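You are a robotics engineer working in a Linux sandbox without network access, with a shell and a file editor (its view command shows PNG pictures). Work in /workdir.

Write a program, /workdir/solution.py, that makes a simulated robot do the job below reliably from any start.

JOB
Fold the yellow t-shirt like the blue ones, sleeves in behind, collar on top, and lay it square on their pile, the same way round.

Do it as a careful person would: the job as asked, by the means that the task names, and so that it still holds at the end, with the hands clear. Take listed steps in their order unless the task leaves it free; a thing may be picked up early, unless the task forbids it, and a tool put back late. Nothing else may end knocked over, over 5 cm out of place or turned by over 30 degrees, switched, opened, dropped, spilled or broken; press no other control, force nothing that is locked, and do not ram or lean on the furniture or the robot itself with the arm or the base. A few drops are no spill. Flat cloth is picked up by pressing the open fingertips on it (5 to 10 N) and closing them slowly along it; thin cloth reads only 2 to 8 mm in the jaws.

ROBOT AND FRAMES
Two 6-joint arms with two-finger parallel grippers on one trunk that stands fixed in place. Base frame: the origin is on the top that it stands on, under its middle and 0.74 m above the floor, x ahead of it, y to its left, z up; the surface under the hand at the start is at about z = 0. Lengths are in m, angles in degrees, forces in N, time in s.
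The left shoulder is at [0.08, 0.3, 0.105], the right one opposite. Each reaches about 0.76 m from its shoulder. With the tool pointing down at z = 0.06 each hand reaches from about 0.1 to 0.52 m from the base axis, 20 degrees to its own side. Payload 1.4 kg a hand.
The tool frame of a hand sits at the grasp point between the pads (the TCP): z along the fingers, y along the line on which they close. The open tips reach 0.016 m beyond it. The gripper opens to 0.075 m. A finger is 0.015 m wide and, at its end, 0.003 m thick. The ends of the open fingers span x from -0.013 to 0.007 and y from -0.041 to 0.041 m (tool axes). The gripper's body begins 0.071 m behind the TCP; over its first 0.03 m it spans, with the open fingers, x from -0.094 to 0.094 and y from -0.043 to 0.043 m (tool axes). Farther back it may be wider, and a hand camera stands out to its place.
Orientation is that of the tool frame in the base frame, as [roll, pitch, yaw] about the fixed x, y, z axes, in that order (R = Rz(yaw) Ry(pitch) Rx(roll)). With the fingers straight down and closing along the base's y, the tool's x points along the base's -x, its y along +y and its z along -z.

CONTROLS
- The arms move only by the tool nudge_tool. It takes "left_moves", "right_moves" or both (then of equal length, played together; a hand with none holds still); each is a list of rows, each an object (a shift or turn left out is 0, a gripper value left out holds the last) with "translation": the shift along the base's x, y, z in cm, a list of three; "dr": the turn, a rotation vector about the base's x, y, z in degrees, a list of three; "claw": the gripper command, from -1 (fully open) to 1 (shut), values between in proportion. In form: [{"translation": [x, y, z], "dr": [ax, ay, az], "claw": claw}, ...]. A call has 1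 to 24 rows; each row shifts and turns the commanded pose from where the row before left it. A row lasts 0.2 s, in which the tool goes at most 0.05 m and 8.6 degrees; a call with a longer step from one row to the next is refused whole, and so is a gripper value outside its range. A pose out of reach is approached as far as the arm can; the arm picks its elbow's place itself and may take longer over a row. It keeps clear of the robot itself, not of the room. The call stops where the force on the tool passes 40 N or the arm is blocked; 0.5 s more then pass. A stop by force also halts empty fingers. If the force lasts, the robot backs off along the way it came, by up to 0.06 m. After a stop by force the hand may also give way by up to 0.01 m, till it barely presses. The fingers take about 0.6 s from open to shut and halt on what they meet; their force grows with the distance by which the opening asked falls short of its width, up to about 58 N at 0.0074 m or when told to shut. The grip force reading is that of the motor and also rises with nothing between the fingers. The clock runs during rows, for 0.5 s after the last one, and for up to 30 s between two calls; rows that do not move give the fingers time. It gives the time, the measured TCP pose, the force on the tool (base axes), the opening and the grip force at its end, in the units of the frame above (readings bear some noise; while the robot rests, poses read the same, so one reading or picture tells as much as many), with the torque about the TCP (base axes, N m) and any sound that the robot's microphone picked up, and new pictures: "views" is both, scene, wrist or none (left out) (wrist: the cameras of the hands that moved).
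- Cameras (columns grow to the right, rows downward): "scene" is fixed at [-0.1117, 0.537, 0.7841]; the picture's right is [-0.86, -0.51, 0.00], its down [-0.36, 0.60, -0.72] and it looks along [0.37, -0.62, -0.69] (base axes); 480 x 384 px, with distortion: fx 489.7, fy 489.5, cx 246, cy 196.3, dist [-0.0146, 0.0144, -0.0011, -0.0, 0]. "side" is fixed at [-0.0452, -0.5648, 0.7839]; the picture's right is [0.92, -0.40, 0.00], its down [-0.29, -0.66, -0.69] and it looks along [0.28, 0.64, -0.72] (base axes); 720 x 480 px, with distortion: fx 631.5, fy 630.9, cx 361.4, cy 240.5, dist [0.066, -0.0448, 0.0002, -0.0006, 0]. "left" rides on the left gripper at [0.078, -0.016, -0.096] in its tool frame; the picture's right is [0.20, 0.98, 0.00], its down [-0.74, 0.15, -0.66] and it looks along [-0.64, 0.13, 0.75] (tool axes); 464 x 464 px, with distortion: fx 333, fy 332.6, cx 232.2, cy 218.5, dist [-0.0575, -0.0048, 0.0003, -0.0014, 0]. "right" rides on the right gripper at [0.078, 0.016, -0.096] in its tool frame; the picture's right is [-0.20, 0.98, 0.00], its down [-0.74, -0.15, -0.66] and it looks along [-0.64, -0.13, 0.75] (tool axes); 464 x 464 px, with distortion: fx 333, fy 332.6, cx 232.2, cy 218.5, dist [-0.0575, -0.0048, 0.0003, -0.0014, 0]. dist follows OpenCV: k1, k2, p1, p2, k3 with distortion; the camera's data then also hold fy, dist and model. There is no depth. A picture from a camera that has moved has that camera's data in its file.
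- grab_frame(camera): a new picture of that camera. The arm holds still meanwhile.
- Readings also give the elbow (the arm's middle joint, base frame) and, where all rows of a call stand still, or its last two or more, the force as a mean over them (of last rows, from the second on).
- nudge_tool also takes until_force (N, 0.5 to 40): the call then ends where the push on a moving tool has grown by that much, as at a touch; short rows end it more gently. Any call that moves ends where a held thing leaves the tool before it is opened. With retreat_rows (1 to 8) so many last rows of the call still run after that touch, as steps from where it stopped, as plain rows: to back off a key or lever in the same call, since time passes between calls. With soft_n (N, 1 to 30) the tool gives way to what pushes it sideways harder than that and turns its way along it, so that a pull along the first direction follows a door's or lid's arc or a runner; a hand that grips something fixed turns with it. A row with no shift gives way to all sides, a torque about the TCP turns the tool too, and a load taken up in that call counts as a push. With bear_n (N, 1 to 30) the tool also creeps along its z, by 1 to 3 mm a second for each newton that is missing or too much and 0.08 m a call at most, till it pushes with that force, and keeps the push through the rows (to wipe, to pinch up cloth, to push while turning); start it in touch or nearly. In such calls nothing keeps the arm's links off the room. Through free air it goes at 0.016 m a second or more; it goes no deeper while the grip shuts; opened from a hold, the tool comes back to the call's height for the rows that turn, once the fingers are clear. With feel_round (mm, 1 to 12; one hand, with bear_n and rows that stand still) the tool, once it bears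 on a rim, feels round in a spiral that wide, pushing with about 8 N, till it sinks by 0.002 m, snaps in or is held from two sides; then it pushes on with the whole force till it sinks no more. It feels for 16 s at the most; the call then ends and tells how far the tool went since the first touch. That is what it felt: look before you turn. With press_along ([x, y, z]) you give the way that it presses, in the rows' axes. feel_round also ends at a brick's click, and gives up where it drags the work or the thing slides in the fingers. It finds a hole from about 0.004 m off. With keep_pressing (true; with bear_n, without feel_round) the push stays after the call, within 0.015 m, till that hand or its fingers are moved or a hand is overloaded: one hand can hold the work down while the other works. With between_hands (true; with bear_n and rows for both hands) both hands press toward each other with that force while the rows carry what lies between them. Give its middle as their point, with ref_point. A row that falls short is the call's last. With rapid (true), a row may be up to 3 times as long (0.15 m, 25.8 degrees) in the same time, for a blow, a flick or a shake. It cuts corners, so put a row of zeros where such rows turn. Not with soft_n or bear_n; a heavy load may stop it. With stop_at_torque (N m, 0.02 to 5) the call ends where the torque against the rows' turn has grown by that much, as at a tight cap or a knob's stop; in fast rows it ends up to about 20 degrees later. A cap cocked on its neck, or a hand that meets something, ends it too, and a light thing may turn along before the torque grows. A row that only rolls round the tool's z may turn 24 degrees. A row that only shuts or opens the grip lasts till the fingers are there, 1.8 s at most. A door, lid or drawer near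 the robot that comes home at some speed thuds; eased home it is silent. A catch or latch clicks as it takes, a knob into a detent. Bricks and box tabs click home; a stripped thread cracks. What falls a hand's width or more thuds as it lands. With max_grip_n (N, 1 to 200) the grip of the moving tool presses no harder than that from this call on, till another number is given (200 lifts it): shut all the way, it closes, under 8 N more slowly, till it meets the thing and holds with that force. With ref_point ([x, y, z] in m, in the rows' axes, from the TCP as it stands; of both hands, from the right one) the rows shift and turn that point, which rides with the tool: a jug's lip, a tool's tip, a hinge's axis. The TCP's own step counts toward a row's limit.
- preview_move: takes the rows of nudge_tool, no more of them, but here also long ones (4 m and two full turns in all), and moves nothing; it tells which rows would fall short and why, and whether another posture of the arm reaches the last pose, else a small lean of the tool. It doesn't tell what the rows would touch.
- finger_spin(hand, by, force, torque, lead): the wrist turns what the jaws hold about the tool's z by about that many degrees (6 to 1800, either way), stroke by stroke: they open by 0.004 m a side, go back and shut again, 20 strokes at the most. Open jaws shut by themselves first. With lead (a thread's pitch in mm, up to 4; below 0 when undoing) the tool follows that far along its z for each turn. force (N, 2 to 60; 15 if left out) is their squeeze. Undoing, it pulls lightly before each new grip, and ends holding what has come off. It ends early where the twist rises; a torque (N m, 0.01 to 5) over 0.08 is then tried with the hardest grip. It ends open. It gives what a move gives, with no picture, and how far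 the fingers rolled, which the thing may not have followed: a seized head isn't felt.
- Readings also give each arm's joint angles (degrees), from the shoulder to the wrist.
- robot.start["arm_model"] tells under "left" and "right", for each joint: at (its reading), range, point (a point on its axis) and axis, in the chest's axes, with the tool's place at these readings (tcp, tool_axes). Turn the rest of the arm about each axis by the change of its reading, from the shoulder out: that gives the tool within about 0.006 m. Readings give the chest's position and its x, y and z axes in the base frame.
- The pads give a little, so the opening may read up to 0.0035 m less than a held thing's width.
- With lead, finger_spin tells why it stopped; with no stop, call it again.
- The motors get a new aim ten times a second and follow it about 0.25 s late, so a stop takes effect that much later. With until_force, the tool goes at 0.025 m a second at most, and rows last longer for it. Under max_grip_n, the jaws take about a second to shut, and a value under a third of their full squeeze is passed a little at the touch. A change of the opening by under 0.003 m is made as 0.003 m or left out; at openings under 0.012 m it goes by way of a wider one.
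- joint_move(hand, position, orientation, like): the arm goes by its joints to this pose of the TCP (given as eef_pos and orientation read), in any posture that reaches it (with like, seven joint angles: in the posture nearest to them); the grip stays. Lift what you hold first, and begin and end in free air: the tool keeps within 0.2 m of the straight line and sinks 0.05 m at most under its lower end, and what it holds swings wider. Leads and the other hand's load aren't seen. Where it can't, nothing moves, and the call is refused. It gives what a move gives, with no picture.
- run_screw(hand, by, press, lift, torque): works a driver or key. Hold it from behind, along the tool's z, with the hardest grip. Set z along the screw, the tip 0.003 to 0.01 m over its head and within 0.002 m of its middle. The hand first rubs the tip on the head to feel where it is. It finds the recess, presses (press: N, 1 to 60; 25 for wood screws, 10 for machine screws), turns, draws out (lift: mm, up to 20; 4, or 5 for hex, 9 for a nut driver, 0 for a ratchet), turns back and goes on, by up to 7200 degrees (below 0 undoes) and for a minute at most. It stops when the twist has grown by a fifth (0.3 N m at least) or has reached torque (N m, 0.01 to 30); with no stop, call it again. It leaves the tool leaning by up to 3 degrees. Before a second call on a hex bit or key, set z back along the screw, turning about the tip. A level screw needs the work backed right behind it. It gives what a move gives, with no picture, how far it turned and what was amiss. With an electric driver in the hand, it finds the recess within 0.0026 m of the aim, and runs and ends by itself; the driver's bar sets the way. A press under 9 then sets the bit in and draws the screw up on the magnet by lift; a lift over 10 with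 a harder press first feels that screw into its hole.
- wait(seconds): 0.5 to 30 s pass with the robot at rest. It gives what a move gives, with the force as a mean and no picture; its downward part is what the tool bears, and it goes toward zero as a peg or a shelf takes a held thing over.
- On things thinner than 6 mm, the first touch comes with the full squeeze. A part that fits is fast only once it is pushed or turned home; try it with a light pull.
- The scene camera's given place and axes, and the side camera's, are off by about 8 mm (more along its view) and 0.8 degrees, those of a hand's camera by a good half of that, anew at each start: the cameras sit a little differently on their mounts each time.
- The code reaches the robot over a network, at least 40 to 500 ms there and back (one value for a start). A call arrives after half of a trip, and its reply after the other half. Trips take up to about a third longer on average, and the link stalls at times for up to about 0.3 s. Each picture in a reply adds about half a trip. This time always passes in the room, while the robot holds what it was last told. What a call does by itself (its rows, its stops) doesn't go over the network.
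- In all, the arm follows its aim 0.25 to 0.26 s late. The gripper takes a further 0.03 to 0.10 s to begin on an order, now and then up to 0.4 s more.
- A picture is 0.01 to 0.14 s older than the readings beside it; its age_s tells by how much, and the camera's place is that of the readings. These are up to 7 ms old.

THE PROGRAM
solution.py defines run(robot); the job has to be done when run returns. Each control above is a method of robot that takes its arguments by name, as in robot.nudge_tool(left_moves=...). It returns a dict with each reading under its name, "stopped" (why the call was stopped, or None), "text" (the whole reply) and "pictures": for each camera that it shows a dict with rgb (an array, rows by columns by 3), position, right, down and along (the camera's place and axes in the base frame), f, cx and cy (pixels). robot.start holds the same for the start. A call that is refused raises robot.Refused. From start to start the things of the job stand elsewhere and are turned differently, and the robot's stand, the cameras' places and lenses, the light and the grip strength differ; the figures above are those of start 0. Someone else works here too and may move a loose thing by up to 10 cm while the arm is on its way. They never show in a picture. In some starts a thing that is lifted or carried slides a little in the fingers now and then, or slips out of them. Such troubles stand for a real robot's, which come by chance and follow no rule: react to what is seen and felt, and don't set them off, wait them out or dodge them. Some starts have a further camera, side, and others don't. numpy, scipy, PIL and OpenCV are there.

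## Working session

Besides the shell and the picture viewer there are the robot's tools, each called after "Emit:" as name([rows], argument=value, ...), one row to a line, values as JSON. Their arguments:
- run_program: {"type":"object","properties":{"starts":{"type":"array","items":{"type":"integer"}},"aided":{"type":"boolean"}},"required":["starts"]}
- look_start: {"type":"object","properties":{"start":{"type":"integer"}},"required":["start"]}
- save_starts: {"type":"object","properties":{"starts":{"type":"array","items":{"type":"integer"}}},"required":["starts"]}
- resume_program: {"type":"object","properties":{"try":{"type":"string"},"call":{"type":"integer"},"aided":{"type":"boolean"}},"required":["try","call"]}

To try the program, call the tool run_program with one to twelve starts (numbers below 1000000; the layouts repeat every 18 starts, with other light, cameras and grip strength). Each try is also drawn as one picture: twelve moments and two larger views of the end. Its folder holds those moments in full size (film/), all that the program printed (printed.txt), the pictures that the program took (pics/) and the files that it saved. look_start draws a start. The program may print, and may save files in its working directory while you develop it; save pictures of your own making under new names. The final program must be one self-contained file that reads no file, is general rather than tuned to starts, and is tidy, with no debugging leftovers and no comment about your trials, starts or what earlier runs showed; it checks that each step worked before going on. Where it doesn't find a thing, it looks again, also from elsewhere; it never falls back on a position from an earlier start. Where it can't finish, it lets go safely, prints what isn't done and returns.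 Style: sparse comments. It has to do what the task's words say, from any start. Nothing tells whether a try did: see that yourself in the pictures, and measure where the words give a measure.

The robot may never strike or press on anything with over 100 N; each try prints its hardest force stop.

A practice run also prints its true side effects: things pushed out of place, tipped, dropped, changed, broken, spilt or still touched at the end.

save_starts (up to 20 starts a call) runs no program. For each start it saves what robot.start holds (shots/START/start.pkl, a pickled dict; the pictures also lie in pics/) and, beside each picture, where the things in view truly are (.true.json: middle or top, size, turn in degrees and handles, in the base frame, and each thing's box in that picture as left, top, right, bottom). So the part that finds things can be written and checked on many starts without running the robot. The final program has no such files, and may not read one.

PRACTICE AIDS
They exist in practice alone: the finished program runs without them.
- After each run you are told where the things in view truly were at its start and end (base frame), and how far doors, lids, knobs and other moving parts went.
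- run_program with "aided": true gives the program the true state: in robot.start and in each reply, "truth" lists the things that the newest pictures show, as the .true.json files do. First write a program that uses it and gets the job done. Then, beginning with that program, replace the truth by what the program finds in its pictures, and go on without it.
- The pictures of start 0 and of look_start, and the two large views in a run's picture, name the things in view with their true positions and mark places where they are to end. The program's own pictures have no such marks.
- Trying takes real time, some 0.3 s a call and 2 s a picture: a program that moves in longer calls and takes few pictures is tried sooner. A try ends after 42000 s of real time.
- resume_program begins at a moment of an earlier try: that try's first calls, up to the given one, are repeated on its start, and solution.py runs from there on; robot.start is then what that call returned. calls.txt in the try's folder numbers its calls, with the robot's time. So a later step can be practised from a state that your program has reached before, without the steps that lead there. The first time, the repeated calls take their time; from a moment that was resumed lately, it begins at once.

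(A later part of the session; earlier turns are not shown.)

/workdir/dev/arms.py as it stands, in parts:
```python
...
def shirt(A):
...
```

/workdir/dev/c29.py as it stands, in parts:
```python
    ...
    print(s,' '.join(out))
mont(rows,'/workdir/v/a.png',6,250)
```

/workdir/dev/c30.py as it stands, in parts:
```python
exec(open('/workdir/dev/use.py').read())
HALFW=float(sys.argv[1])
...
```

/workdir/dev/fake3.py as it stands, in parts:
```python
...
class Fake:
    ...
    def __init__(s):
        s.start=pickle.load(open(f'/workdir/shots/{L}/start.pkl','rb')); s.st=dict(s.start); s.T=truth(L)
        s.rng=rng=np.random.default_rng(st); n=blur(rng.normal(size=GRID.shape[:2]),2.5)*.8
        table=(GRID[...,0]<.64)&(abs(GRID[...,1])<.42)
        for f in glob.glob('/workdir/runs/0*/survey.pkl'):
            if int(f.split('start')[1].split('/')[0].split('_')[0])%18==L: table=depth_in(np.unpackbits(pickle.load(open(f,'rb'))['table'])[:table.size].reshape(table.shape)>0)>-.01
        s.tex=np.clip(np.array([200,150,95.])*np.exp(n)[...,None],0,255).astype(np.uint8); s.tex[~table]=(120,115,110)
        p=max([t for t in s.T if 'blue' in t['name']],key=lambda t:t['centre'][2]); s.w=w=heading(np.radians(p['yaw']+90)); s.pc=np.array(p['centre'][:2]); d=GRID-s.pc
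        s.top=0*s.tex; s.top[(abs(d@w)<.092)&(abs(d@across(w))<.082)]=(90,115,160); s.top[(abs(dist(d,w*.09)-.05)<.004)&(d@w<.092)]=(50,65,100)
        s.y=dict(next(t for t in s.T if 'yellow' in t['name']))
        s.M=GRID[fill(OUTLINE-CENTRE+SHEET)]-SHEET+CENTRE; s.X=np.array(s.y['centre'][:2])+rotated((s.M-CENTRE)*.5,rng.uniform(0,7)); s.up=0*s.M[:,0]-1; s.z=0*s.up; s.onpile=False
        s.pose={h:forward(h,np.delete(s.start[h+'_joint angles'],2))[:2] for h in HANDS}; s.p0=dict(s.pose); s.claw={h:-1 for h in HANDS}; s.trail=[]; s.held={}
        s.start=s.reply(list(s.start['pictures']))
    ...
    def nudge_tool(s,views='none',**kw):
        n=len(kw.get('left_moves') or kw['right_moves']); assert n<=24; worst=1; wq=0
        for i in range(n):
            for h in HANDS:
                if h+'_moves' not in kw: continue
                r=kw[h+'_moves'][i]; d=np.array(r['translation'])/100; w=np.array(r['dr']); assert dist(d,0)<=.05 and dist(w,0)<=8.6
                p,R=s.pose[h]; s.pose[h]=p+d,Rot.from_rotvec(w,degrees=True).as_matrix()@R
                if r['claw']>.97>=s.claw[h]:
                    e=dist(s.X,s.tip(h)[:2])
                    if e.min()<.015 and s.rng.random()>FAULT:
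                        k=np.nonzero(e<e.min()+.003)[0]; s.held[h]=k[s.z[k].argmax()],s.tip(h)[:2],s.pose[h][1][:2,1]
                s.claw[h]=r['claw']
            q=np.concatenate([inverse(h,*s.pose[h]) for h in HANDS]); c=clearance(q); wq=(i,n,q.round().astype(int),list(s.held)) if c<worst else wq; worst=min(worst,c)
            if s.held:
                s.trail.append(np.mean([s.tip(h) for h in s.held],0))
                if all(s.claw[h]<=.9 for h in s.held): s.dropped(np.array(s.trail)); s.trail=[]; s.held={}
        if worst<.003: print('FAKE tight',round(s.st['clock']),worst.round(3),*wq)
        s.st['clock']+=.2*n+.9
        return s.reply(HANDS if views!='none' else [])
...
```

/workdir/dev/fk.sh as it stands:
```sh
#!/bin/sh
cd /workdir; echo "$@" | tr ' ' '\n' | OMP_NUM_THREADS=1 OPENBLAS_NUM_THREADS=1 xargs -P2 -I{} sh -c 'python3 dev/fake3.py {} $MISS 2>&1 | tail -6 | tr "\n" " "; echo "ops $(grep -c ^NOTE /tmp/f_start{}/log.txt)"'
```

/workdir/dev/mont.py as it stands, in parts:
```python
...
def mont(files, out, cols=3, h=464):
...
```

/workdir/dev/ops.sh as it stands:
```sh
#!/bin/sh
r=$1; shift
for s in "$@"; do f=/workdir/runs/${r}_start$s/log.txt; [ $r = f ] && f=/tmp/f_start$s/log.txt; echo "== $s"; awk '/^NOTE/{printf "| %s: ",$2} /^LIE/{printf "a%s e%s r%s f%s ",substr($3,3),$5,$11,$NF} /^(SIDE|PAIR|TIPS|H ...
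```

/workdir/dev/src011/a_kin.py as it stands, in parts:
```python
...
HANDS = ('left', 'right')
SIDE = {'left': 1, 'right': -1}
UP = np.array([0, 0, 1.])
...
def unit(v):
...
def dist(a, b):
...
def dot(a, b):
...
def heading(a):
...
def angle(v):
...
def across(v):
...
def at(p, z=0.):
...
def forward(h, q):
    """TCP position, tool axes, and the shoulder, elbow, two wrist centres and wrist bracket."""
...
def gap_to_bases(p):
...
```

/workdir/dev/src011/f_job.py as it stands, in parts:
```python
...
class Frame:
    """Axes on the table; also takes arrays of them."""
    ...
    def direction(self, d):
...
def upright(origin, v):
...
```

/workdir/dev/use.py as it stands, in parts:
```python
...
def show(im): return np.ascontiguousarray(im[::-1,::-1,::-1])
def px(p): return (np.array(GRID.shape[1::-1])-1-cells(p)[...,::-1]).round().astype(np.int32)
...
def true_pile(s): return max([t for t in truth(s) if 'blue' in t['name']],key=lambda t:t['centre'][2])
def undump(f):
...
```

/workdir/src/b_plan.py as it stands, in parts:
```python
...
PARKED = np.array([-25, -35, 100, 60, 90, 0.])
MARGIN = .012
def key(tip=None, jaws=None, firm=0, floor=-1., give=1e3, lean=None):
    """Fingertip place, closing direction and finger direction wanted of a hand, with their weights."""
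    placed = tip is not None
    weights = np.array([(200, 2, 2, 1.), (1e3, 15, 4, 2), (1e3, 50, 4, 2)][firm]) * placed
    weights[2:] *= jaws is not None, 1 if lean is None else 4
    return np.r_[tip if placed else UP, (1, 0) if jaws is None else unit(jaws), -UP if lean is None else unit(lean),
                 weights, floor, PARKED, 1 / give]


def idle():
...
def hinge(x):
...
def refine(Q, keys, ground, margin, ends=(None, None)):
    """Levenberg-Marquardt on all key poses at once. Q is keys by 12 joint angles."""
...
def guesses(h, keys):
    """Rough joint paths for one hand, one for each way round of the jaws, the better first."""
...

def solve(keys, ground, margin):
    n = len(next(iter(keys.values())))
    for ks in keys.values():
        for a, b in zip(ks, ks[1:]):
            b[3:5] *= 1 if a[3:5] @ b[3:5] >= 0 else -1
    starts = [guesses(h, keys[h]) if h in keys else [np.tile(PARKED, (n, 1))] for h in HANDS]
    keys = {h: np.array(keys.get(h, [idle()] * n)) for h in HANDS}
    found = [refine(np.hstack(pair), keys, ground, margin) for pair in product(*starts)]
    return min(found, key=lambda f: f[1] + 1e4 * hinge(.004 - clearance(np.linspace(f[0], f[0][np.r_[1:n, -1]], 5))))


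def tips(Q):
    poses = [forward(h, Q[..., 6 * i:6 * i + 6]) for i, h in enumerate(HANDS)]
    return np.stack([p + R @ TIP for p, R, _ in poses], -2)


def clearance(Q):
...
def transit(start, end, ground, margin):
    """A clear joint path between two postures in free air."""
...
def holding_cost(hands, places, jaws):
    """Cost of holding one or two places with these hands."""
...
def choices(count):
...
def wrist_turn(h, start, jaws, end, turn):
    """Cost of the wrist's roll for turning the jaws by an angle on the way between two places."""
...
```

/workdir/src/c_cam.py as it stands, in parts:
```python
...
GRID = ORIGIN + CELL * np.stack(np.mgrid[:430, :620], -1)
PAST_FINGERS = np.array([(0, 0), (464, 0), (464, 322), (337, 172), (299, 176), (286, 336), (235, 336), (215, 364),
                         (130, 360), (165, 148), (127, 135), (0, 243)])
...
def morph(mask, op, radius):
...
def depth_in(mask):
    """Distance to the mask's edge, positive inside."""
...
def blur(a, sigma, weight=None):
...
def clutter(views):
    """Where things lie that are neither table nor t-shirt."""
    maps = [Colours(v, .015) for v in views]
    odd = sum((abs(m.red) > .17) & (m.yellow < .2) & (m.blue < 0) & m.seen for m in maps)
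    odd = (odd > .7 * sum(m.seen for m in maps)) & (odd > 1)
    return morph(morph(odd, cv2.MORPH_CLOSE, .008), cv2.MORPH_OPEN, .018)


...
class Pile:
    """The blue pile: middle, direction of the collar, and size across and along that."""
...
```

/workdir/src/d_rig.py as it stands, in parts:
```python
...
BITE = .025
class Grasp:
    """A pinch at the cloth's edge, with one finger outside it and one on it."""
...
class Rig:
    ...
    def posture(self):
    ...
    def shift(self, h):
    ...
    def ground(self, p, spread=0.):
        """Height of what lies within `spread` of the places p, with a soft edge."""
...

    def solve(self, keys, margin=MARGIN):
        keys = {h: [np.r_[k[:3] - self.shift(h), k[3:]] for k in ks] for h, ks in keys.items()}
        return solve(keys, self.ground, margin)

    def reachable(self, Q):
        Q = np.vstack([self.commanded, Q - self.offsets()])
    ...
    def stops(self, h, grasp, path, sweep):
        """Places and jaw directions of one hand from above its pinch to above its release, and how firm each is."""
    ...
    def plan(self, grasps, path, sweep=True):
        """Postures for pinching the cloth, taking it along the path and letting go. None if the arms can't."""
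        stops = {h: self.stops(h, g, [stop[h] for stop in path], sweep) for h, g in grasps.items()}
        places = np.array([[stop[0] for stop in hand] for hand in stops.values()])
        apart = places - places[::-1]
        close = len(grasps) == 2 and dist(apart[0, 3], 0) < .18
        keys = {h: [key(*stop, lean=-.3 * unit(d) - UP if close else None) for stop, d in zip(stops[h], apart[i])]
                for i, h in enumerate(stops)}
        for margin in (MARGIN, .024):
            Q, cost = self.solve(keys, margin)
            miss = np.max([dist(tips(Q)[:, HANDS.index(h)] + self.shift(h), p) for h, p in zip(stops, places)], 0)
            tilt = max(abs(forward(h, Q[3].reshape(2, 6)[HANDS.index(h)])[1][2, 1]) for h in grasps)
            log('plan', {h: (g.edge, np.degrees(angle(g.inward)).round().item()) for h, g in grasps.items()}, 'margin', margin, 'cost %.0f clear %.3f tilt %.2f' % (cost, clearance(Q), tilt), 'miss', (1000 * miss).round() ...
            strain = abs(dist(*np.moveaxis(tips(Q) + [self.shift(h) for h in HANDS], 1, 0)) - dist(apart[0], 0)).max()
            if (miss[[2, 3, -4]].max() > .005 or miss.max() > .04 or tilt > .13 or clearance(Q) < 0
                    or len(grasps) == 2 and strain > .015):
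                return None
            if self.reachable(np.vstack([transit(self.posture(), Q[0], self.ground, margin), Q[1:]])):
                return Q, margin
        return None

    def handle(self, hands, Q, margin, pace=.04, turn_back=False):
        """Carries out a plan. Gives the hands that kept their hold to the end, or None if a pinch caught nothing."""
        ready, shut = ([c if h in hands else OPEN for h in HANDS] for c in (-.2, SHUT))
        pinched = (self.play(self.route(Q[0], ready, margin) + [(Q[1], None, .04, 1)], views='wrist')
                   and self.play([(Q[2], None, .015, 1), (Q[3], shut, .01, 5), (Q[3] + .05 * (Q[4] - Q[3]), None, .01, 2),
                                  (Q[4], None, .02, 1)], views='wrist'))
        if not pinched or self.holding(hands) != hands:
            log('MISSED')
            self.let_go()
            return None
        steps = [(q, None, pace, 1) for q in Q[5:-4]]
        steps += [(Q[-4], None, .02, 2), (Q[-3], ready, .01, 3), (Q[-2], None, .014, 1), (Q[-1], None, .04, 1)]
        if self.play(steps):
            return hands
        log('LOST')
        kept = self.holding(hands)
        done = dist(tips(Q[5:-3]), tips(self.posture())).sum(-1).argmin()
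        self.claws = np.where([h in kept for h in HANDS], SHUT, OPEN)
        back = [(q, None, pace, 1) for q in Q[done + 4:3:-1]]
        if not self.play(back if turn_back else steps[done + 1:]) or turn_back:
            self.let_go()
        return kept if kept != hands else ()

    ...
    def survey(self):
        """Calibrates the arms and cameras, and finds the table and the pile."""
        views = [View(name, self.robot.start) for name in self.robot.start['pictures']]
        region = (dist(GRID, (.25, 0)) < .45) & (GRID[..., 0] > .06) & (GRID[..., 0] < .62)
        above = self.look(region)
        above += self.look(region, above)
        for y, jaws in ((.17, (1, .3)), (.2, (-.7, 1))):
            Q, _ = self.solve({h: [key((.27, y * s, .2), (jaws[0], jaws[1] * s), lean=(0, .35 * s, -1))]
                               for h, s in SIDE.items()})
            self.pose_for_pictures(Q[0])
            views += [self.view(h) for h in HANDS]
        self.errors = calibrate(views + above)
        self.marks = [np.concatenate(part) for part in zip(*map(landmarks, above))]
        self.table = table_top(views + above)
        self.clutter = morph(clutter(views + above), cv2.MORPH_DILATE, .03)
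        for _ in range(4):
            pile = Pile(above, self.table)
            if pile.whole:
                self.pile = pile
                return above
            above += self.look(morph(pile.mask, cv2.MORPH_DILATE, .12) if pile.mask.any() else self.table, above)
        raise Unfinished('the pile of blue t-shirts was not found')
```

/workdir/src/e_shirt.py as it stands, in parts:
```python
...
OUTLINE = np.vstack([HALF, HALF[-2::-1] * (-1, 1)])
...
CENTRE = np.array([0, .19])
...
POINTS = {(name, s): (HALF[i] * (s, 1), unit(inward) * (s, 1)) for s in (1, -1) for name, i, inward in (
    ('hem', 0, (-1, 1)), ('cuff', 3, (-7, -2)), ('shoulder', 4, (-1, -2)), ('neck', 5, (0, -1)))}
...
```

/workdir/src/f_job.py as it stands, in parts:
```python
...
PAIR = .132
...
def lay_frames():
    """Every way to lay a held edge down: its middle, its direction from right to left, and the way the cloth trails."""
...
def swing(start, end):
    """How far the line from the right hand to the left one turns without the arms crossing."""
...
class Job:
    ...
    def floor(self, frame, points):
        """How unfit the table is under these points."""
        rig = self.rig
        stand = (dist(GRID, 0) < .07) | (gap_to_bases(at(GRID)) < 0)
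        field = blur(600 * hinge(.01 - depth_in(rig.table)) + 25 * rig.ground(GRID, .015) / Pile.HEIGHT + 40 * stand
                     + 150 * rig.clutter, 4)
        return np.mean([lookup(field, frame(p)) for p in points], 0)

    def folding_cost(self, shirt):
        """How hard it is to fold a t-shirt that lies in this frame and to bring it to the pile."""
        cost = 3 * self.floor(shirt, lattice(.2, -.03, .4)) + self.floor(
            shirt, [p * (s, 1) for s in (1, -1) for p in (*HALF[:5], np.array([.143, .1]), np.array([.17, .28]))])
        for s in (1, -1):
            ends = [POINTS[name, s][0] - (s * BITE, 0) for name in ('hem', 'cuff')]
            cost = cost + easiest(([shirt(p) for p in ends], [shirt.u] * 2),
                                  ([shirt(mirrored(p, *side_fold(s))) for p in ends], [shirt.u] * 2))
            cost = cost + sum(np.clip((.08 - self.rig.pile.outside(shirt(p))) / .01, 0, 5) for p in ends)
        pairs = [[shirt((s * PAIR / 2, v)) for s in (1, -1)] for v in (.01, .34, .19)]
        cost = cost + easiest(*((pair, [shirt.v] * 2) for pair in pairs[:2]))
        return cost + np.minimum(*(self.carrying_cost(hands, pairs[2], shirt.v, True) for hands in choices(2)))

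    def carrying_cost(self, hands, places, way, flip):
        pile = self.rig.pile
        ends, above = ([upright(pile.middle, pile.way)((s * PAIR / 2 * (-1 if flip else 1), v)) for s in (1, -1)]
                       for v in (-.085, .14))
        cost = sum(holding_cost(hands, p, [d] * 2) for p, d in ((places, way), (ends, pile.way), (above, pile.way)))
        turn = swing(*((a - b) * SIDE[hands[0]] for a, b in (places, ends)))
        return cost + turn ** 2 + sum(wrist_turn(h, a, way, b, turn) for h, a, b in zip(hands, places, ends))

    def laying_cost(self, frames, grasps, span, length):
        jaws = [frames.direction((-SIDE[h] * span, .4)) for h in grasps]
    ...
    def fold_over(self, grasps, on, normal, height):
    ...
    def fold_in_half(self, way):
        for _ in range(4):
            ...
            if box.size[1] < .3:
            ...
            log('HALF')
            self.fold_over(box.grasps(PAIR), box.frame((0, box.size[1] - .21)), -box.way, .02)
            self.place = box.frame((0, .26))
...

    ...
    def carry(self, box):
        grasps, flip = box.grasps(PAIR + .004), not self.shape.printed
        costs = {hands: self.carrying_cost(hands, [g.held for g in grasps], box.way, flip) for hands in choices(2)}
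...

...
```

```bash
cd /workdir && python3 - <<'E'
p='src/b_plan.py'; s=open(p).read()
s=s.replace("""    weights = np.array([(200, 2, 2, 1.), (1e3, 15, 4, 2), (1e3, 50, 4, 2)][firm]) * placed
    weights[2:] *= jaws is not None, 1 if lean is None else 4
""","""    weights = np.array([(200, 2, 2, 1.), (1e3, 15, 4, 2), (1e3, 50, 4, 2)][firm] if lean is None else
                       [(200, 4, 12, 3.), (1e3, 8, 15, 3), (1e3, 50, 12, 3)][firm]) * placed
    weights[2] *= jaws is not None
""")
a=s.index("def solve(keys"); b=s.index("def tips(Q)")
s=s[:a]+'''def solve(keys, ground, margin, fine=()):
    """Postures for the keys of one hand or both, with one more halfway to each key listed in `fine`."""
    n = len(next(iter(keys.values())))
    for ks in keys.values():
        for a, b in zip(ks, ks[1:]):
            b[3:5] *= 1 if a[3:5] @ b[3:5] >= 0 else -1
    starts = [guesses(h, keys[h]) if h in keys else [np.tile(PARKED, (n, 1))] for h in HANDS]
    keys = {h: np.array(keys.get(h, [idle()] * n)) for h in HANDS}
    found = [refine(np.hstack(pair), keys, ground, margin) for pair in product(*starts)]
    Q, cost = min(found, key=lambda f: f[1] + 1e4 * hinge(.004 - clearance(between(f[0]))))
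    if not len(fine):
        return Q, cost
    return refine(halved(Q, fine), {h: halved(k, fine) for h, k in keys.items()}, ground, margin)


def halved(rows, fine):
    return np.insert(rows, fine, (rows[fine - 1] + rows[fine]) / 2, 0)


def between(Q):
    return np.linspace(Q, Q[np.r_[1:len(Q), -1]], 4, endpoint=False)


'''+s[b:]
open(p,'w').write(s)

p='src/d_rig.py'; s=open(p).read()
s=s.replace("""    def solve(self, keys, margin=MARGIN):
        keys = {h: [np.r_[k[:3] - self.shift(h), k[3:]] for k in ks] for h, ks in keys.items()}
        return solve(keys, self.ground, margin)

""","")
a=s.index("        places = np.array([[stop[0]"); b=s.index("    def handle(")
s=s[:a]+'''        places = np.array([[stop[0] - self.shift(h) for stop in stops[h]] for h in stops])
        towards = places[::-1] - places
        close = len(grasps) == 2 and dist(towards[0, 3], 0) < .18
        keys = {h: [key(p, *stop[1:], lean=.3 * unit(d) - UP if close else None)
                    for stop, p, d in zip(stops[h], places[i], towards[i])] for i, h in enumerate(stops)}
        fine = np.arange(5, 4 + len(path))
        places = halved(places.transpose(1, 0, 2), fine)
        for margin in (MARGIN, .024):
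            Q, cost = solve(keys, self.ground, margin, fine)
            miss = tips(Q)[:, [HANDS.index(h) for h in stops]] - places
            strain, miss = dist(miss[:, 0], miss[:, -1]).max(), dist(miss, 0).max(1)
            tilt = max(abs(forward(h, Q[3].reshape(2, 6)[HANDS.index(h)])[1][2, 1]) for h in grasps)
            way_in = transit(self.posture(), Q[0], self.ground, margin)
            log('plan', {h: (g.edge, np.degrees(angle(g.inward)).round().item()) for h, g in grasps.items()}, 'margin', margin, 'cost %.0f clear %.3f %.3f tilt %.2f jump %.0f' % (cost, clearance(between(Q)), clearance(between(way_in)), tilt, abs(np.diff(Q, axis=0)).max()), 'miss %.3f at %d strain %.3f' % (miss.max(), miss.argmax(), strain))
            if (miss[[2, 3, -4]].max() > .005 or miss.max() > .04 or strain > (.012 if close else .025) or tilt > .13
                    or clearance(between(Q)) < 0):
                return None
            if self.reachable(np.vstack([way_in, Q[1:]])):
                return Q, margin
        return None

'''+s[b:]
s=s.replace("""            Q, _ = self.solve({h: [key((.27, y * s, .2), (jaws[0], jaws[1] * s), lean=(0, .35 * s, -1))]
                               for h, s in SIDE.items()})""","""            Q, _ = solve({h: [key((.27, y * s, .2), (jaws[0], jaws[1] * s), lean=(0, .35 * s, -1))]
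                          for h, s in SIDE.items()}, self.ground, MARGIN)""")
open(p,'w').write(s)

p='src/f_job.py'; s=open(p).read()
s=s.replace("""        return cost + np.minimum(*(self.carrying_cost(hands, pairs[2], shirt.v, True) for hands in choices(2)))

    def carrying_cost(self, hands, places, way, flip):
        pile = self.rig.pile
        ends, above = ([upright(pile.middle, pile.way)((s * PAIR / 2 * (-1 if flip else 1), v)) for s in (1, -1)]
                       for v in (-.085, .14))
        cost = sum(holding_cost(hands, p, [d] * 2) for p, d in ((places, way), (ends, pile.way), (above, pile.way)))
        turn = swing(*((a - b) * SIDE[hands[0]] for a, b in (places, ends)))
        return cost + turn ** 2 + sum(wrist_turn(h, a, way, b, turn) for h, a, b in zip(hands, places, ends))
""","""        return cost + np.minimum(*(self.carrying_cost(hands, pairs[2], shirt.v, True) for hands in choices(2)))

    def carrying_cost(self, hands, places, way, flip):
        pile = self.rig.pile
        ends, above = ([upright(pile.middle, pile.way)((s * PAIR / 2 * (-1 if flip else 1), v)) for s in (1, -1)]
                       for v in (-.085, .14))
        landing = {c: sum(holding_cost(c, p, [pile.way] * 2) for p in (ends, above)) / 3 for c in choices(2)}
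        cost = holding_cost(hands, places, [way] * 2) + landing[hands] - min(landing.values())
        turn = swing(*((a - b) * SIDE[hands[0]] for a, b in (places, ends)))
        return cost + turn ** 2 + sum(wrist_turn(h, a, way, b, turn) for h, a, b in zip(hands, places, ends))
""")
s=s.replace("box.grasps(PAIR + .004)","box.grasps(np.clip(box.size[0] - .036, PAIR, .15))")
s=s.replace("self.fold_over(box.grasps(PAIR),","self.fold_over(box.grasps(PAIR - .004),")
open(p,'w').write(s)
E
cat > dev/c13.py <<'E'
exec(open('/workdir/dev/use.py').read())
log=lambda *a:None
ims=[]
def rig_of(L):
    f=glob.glob(f'/workdir/runs/01[23]_start{L}/*.pkl'); rig,V,d=undump(f[0]); rig.clutter=morph(clutter(V),cv2.MORPH_DILATE,.03)
    p=true_pile(L); rig.pile.middle=np.array(p['centre'][:2]); rig.pile.way=heading(np.radians(p['yaw']+90)); rig.pile.size=np.array([.156,.18]); return rig
for L in map(int,sys.argv[1:]):
    job=Job.__new__(Job); rig=job.rig=rig_of(L); txt=''
    im=np.zeros(GRID.shape[:2]+(3,),np.uint8); im[rig.table]=(150,120,80); im[rig.ground(GRID)>.01]=(60,90,200); im[rig.clutter]=(40,120,40); im=show(im)
    for cuff_left,col in ((0,(0,255,255)),(1,(255,255,255))):
        hem,cuff=[POINTS[n,1][0]+BITE*POINTS[n,1][1] for n in('hem','cuff')]
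        line = unit(cuff - hem) * (1 if cuff_left else -1)
        own = Frame((hem + cuff) / 2, line, across(line) * np.sign(across(line) @ (CENTRE - hem)))
        frames, span = lay_frames(), dist(hem, cuff)
        grasps={'left':Grasp(np.array([.3,.15]),np.array([0,-1])),'right':Grasp(np.array([.3,-.15]),np.array([0,1]))}
        shirts = Frame(frames(own.own(np.zeros(2))), *(frames.direction(own.own(own.origin + d)) for d in np.eye(2)))
        a,b=job.laying_cost(frames, grasps, span, .41),job.folding_cost(shirts)
        hand=dot(across(frames.u),frames.v)>0
        for k in (0,1):
            c=a+b+1e3*(hand==k); i=c.argmin()
            cv2.polylines(im,[px(np.array([shirts[i](q) for q in OUTLINE]))],1,col,1+2*k); cv2.line(im,*(tuple(px(shirts[i](q)).tolist()) for q in (hem,cuff)),col,5); txt+=' %.0f+%.0f'%(a[i],b[i])
    for q in ((0,0),(.06,.3),(.06,-.3)): cv2.circle(im,tuple(px(np.array(q)).tolist()),25,(0,0,0),-1)
    cv2.arrowedLine(im,*(tuple(px(rig.pile.middle+k*rig.pile.way).tolist()) for k in (0,.08)),(255,255,255),2)
    cv2.putText(im,'%d'%L+txt,(63,30),0,.85,(255,255,255),2); ims.append(im[:,60:-60]); print(L,txt)
mont(ims,'/workdir/v/a.png',6,270)
E
ls runs/012_start0; python3 dev/c13.py $(seq 0 17)
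```

```text
calls.txt
film
film.png
log.txt
pics
prev3.pkl
printed.txt
solution.py
step0.pkl
touch.pkl
0  13+27 11+54 13+30 4+52
1  15+16 29+49 12+16 41+38
2  13+32 4+57 12+29 7+65
3  13+28 4+31 12+26 11+26
4  14+27 4+83 12+25 27+59
5  19+19 10+36 13+14 11+46
6  14+20 7+32 12+17 22+29
7  13+18 11+64 15+23 8+62
8  13+28 4+41 13+26 11+39
9  19+21 4+29 13+18 22+25
10  14+16 4+13 13+19 11+21
11  13+30 11+71 12+28 4+64
12  14+29 4+27 13+31 11+34
13  12+21 22+16 14+24 10+20
14  14+71 11+69 24+32 4+57
15  13+16 11+49 13+26 4+53
16  12+6 4+56 19+14 40+33
17  12+18 4+39 13+19 11+40
```

View /workdir/v/a.png

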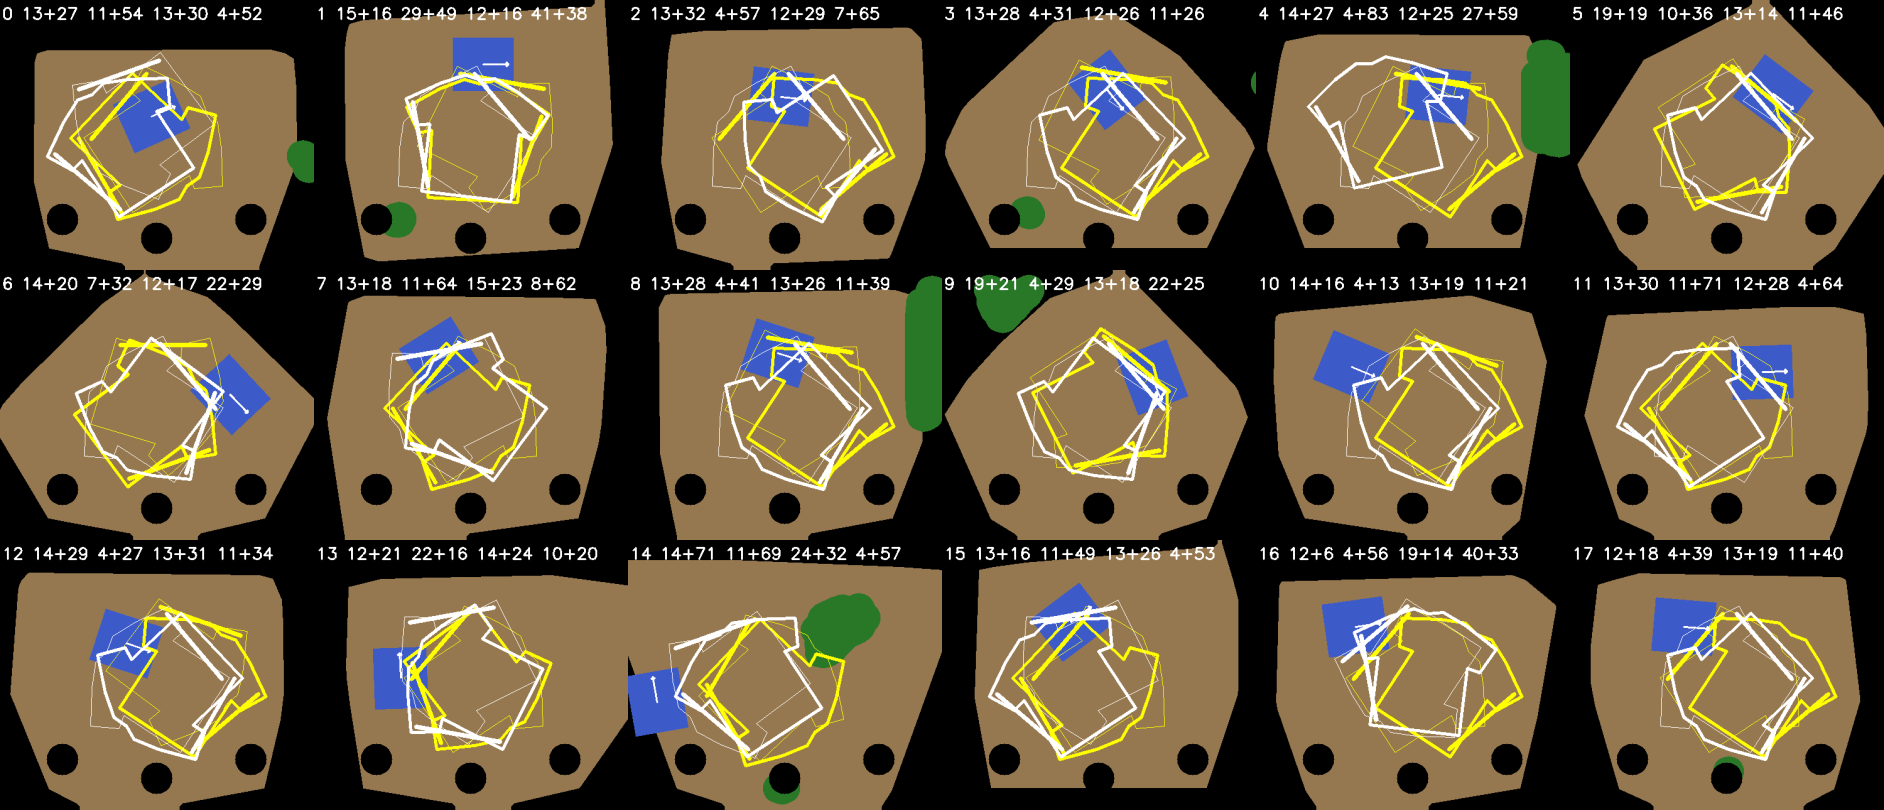

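```bash
cd /workdir && python3 - <<'E'
p='src/c_cam.py'; s=open(p).read()
s=s.replace("""    odd = (odd > .7 * sum(m.seen for m in maps)) & (odd > 1)
""","""    odd = (odd > .7 * sum(m.seen for m in maps)) & (odd > 1) & (TO_STAND > .03)
""")
s=s.replace("""PAST_FINGERS =""","""TO_STAND = np.minimum(dist(GRID, 0) - .07, gap_to_bases(at(GRID)))
PAST_FINGERS =""",1)
open(p,'w').write(s)
p='src/f_job.py'; s=open(p).read()
s=s.replace("""        stand = (dist(GRID, 0) < .07) | (gap_to_bases(at(GRID)) < 0)
        field = blur(600 * hinge(.01 - depth_in(rig.table)) + 25 * rig.ground(GRID, .015) / Pile.HEIGHT + 40 * stand
                     + 150 * rig.clutter, 4)
""","""        field = blur(600 * hinge(.01 - depth_in(rig.table)) + 25 * rig.ground(GRID, .015) / Pile.HEIGHT
                     + 40 * (TO_STAND < 0) + 150 * rig.clutter, 4)
""")
open(p,'w').write(s)
p='dev/fake3.py'; s=open(p).read()
s=s.replace("""    for f in glob.glob('/workdir/runs/0*/survey.pkl'):
            if int(f.split('start')[1].split('/')[0].split('_')[0])%18==L:""","""    for f in glob.glob('/workdir/runs/01[23]*/step0.pkl'):
            if int(f.split('start')[1].split('/')[0].split('_')[0])%18==L:""")
open(p,'w').write(s)
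E
grep -n "step0.pkl" dev/fake3.py | cut -c1-100; ./mk2.sh dev/x5.py && time dev/fk.sh $(seq 0 17) | cut -c1-330
```

```text
18:        for f in glob.glob('/workdir/runs/01[23]*/step0.pkl'):
Still running in the background as job /tmp/bash_jobs.1000/94a8b8c04cf7 (pid 6659).
```

```bash
cd /workdir && cat /tmp/bash_jobs.1000/94a8b8c04cf7/stdout | sed 's/FAKE tight/T/g' | cut -c1-300; dev/ops.sh f $(seq 0 17) | sed -E 's/e[0-9.]+ r[0-9.]+ //g; s/BOX [0-9. ]+filled [0-9.]+ jut [0-9.]+ wrinkles [0-9]+//g; s/ON PILE.*//' | cut -c1-420
```

```text
18:        for f in glob.glob('/workdir/runs/01[23]*/step0.pkl'):
T 217 -0.007 1 24 [23  9 80 79 91 64 61 10 86 75 87 15] [] done 9 START 0 clock 292 cpu 44 u [-0.089  0.099] v [-0.107  0.116] collar [0.005 0.081] up 1.0 top True ops 10
T 161 -0.007 16 20 [ 75  16  86  63 100  45  22   3 107  76  76  56] [] done 7 START 2 clock 218 cpu 31 u [-0.087  0.103] v [-0.11  0.12] collar [0.012 0.086] up 1.0 top True ops 8
done 28 START 1 clock 848 cpu 119 u [-0.087  0.095] v [-0.108  0.114] collar [0.005 0.08 ] up 1.0 top True ops 31
done 19 START 3 clock 585 cpu 78 u [-0.086  0.102] v [-0.114  0.106] collar [0.01  0.072] up 1.0 top True ops 22
T 517 -0.0 16 18 [ 18  27  84  74  83  20  75  37  69  56 115  69] [] T 972 0.003 14 17 [ 44  16 100  42  86  -1  81  31  84  56 110 -79] [] T 976 0.001 1 14 [ 45  18 110  28  88  -3  81  41  80  59 112 -84] [] done 34 START 4 clock 1016 cpu 150 u [-0.086  0.099] v [-0.106  0.116] collar [0.004 0.08
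T 452 -0.005 23 24 [ 10  14  92  79  80  39  68  30  66  67 102  37] [] FAKE span 0.341 0.308 T 829 -0.014 12 24 [ 18  -4  91  80  74  68  65  21  66  73 106 -18] [] the pile is out of reach from here START 5 clock 1131 cpu 178 u [-0.082  0.113] v [-0.113  0.101] collar [0.02  0.064] up 1.0 top True
done 20 START 6 clock 637 cpu 97 u [-0.081  0.106] v [-0.111  0.114] collar [0.014 0.078] up 1.0 top True ops 23
T 253 -0.008 16 21 [ 72  20  80  62  98  45  13   1 107  77  76  54] [] T 326 0.001 5 24 [ 30  41  44  40 118  54  27  29  48  62  82   0] ['left', 'right'] done 11 START 7 clock 342 cpu 55 u [-0.066  0.125] v [-0.113  0.106] collar [0.034 0.07 ] up 1.0 top True ops 12
done 8 START 9 clock 265 cpu 40 u [-0.086  0.106] v [-0.115  0.094] collar [0.008 0.059] up 1.0 top True ops 9
done 8 START 10 clock 255 cpu 38 u [-0.089  0.097] v [-0.116  0.11 ] collar [0.011 0.074] up 1.0 top True ops 9
done 7 START 11 clock 218 cpu 33 u [-0.083  0.103] v [-0.098  0.129] collar [0.016 0.094] up 1.0 top True ops 8
T 376 -0.009 16 20 [ 75  20  82  64 100  45  18   1 109  77  76  53] [] T 820 -0.008 16 20 [ 75  20  81  64 100  46  18   1 109  77  76  53] [] T 1062 -0.006 2 20 [ 56 -30 120  66  98 -46  53  29  55  71  83  71] [] T 1067 0.003 4 13 [  69  -11  149   38  111 -103   57   64   34   70  100   46
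T 177 0.002 2 17 [ 28  -5 102  78  74  73  74   2  94  64  96  49] [] done 7 START 12 clock 217 cpu 36 u [-0.101  0.108] v [-0.115  0.112] collar [-0.002  0.075] up 1.0 top True ops 8
T 197 0.001 1 14 [ 46  44  67  56  94  18  74  25 105  47 136  86] [] T 201 0.002 2 24 [ 35  43  56  71  75  12  65  12 105  43 115  90] ['left', 'right'] done 7 START 13 clock 222 cpu 36 u [-0.083  0.101] v [-0.108  0.115] collar [0.012 0.079] up 1.0 top True ops 8
T 220 0.001 19 22 [ 44  41  59  69  86  13  77  23  95  64 135 105] [] T 225 0.002 1 14 [ 47  38  77  50  93  14  78  28 100  53 137  92] [] T 235 0.003 13 24 [ 29  42  42  32 115  55  24  28  48  57  82  -3] ['left', 'right'] done 8 START 15 clock 253 cpu 44 u [-0.09   0.103] v [-0.11  0.12] collar
T 391 0.002 22 24 [ 14  27  84  73  84  22  74  40  65  56 119  64] [] T 595 0.001 22 24 [ 14  27  84  72  84  21  74  40  65  56 119  64] [] a fold is out of reach START 14 clock 1118 cpu 182 u [-0.578 -0.172] v [-0.114  0.206] collar [-0.226 -0.023] up -1.0 top False ops 43
T 222 0.002 2 15 [ 50   2  67  69  84  93  37 -15  91  79  79 100] [] T 431 -0.001 14 21 [66 31 58 80 85 46 19  6 94 60 91 31] [] FAKE span 0.341 0.31 the pile is out of reach from here START 16 clock 1020 cpu 161 u [-0.216  0.01 ] v [0.063 0.252] collar [-0.026  0.159] up -1.0 top False ops 38
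T 162 -0.006 14 18 [ 78  17  82  63  99  46  19   1 111  76  77  56] [] done 24 START 17 clock 714 cpu 109 u [-0.084  0.101] v [-0.107  0.121] collar [0.008 0.086] up 1.0 top True ops 27
== 0
| 0: a031 f0 | 1: a036 f0 TIPS span0.425 | 2: a088 f0 SIDE | 3: (plans 4) a117 f1 SIDE | 4: a117 f-1 SIDE | 5: a118 f-1 FOLD | 6: FOLD | 7:  HALF | 8:  CARRY | 9: 
== 1
| 0: a031 f0 | 1: a036 f0 TIPS span0.425 | 2: a090 f1 SIDE | 3: a119 f1 SIDE | 4: a119 f1 SIDE | 5: a118 f1 SIDE | 6: (plans 2) a117 f-1 FOLD | 7: FOLD | 8:  HALF | 9:  CARRY UNTIDY the pile is out of reach from here | 10: (plans 2) a037 f0 | 11: a019 f0 TIPS | 12: a037 f0 TIPS span0.425 | 13: a083 f0 SIDE | 14: a119 f1 SIDE | 15: a119 f1 SIDE | 16: a118 f1 SIDE | 17: (plans 2) a117 f-1 FOLD | 18: FOLD | 19:  HALF | 
== 2
| 0: a031 f0 | 1: a038 f0 TIPS span0.425 | 2: a076 f0 SIDE | 3: a118 f-1 FOLD | 4: FOLD | 5:  HALF | 6:  CARRY | 7: 
== 3
| 0: a031 f0 | 1: a035 f0 TIPS span0.422 | 2: a080 f1 SIDE | 3: a118 f-1 FOLD | 4: FOLD | 5:  HALF UNTIDY a fold is out of reach | 6: (plans 2) a066 f0 PAIR span0.389 | 7: a074 f0 SIDE | 8: (plans 3) a118 f-1 FOLD | 9: FOLD | 10:  HALF | 11:  CARRY UNTIDY the pile is out of reach from here | 12: (plans 2) a039 f0 | 13: a020 f0 TIPS | 14: a037 f0 TIPS span0.425 | 15: a082 f0 SIDE | 16: a118 f1 SIDE | 17: a117 f-1 FOLD
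== 4
| 0: a031 f0 | 1: a035 f0 TIPS span0.422 | 2: a089 f0 SIDE | 3: a117 f1 SIDE | 4: a120 f1 SIDE | 5: a119 f1 SIDE | 6: a119 f-1 FOLD | 7: FOLD | 8:  HALF | 9:  CARRY UNTIDY the pile is out of reach from here | 10: (plans 2) a039 f0 | 11: a020 f0 TIPS | 12: a038 f0 TIPS span0.425 | 13: a088 f0 SIDE | 14: a118 f-1 SIDE | 15: (plans 2) a119 f1 SIDE | 16: (plans 2) a116 f-1 FOLD | 17: FOLD | 18:  HALF | 19:  CARRY UNTIDY 
== 5
| 0: a031 f0 | 1: a036 f0 TIPS span0.425 | 2: a089 f1 SIDE | 3: a117 f1 SIDE | 4: a120 f1 SIDE | 5: a117 f-1 FOLD | 6: FOLD | 7:  HALF | 8:  CARRY UNTIDY the pile is out of reach from here | 9: (plans 2) a039 f0 | 10: a020 f0 TIPS | 11: a038 f0 TIPS span0.425 | 12: a082 f0 SIDE | 13: a119 f-1 SIDE | 14: a119 f-1 FOLD | 15: FOLD | 16:  HALF | 17:  CARRY | 18: 
== 6
| 0: a031 f0 | 1: a036 f0 TIPS span0.425 | 2: a089 f0 SIDE | 3: a118 f-1 SIDE | 4: a119 f-1 FOLD | 5: FOLD | 6:  HALF | 7:  CARRY UNTIDY the pile is out of reach from here | 8: (plans 2) a039 f0 | 9: a021 f0 TIPS | 10: a037 f0 TIPS span0.425 | 11: a083 f0 SIDE | 12: a119 f1 SIDE | 13: a117 f-1 FOLD | 14: FOLD | 15:  HALF UNTIDY a fold is out of reach | 16: (plans 2) a068 f0 SIDE | 17: a097 f-1 SIDE | 18: a119 f-1 FOL
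== 7
| 0: a031 f0 | 1: a037 f0 TIPS span0.425 | 2: a087 f0 SIDE | 3: a117 f1 SIDE | 4: a119 f1 SIDE | 5: a118 f1 SIDE | 6: a118 f-1 FOLD | 7: FOLD | 8:  HALF | 9:  CARRY | 10: (plans 2) 
== 8
| 0: a031 f0 | 1: a034 f0 TIPS span0.423 | 2: a080 f1 SIDE | 3: a118 f-1 FOLD | 4: FOLD | 5:  HALF | 6:  CARRY UNTIDY the pile is out of reach from here | 7: (plans 2) a041 f0 | 8: a021 f0 TIPS | 9: a037 f0 TIPS span0.425 | 10: a084 f0 SIDE | 11: a119 f-1 FOLD | 12: FOLD | 13:  HALF | 14:  CARRY UNTIDY the pile is out of reach from here | 15: (plans 2) a039 f0 | 16: a020 f0 TIPS | 17: a038 f0 TIPS span0.425 | 18: a09
== 9
| 0: a031 f0 | 1: a035 f0 TIPS span0.425 | 2: a090 f1 SIDE | 3: a118 f-1 SIDE SIDE | 4: (plans 5) a115 f-1 FOLD | 5: FOLD | 6:  HALF | 7:  CARRY | 8: 
== 10
| 0: a031 f0 | 1: a035 f0 TIPS span0.418 | 2: a090 f0 SIDE | 3: a118 f1 SIDE | 4: a119 f-1 FOLD | 5: FOLD | 6:  HALF | 7:  CARRY | 8: 
== 11
| 0: a031 f0 | 1: a035 f0 TIPS span0.423 | 2: a082 f0 SIDE | 3: a119 f-1 FOLD | 4: FOLD | 5:  HALF | 6:  CARRY | 7: 
== 12
| 0: a031 f0 | 1: a035 f0 TIPS span0.421 | 2: a089 f1 SIDE | 3: a118 f-1 FOLD | 4: FOLD | 5:  HALF | 6:  CARRY | 7: 
== 13
| 0: a031 f0 | 1: a037 f0 TIPS span0.394 | 2: a079 f0 SIDE | 3: a118 f-1 FOLD | 4: FOLD | 5:  HALF | 6:  CARRY | 7: 
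== 14
| 0: a031 f0 | 1: a036 f0 TIPS span0.425 | 2: a082 f0 SIDE | 3: a120 f-1 SIDE | 4: a119 f-1 FOLD | 5: FOLD | 6:  HALF | 7:  CARRY UNTIDY the pile is out of reach from here | 8: (plans 2) a040 f0 | 9: a020 f0 TIPS | 10: a038 f0 TIPS span0.425 | 11: a091 f0 SIDE | 12: a120 f-1 FOLD | 13: FOLD | 14:  HALF | 15:  CARRY UNTIDY the pile is out of reach from here | 16: (plans 2) a040 f0 | 17: a021 f0 TIPS | 18: a038 f0 TIPS
== 15
| 0: a031 f0 | 1: a038 f0 TIPS span0.425 | 2: a076 f0 SIDE | 3: a119 f1 SIDE | 4: a116 f-1 FOLD | 5: FOLD | 6:  HALF | 7:  CARRY | 8: 
== 16
| 0: a031 f0 | 1: a037 f0 TIPS span0.425 | 2: a074 f0 SIDE | 3: a120 f1 SIDE | 4: a117 f1 SIDE | 5: a120 f1 SIDE | 6: (plans 3) a117 f-1 FOLD | 7: FOLD | 8:  HALF | 9:  CARRY UNTIDY the pile is out of reach from here | 10: (plans 2) a039 f0 | 11: a020 f0 TIPS | 12: a037 f0 TIPS span0.425 | 13: a083 f0 SIDE | 14: a120 f-1 FOLD | 15: FOLD | 16:  HALF | 17:  CARRY UNTIDY the pile is out of reach from here | 18: (plans 2
== 17
| 0: a031 f0 | 1: a037 f0 TIPS span0.425 | 2: a076 f0 SIDE | 3: a120 f-1 FOLD | 4: FOLD | 5:  HALF | 6:  CARRY | 7: 
```

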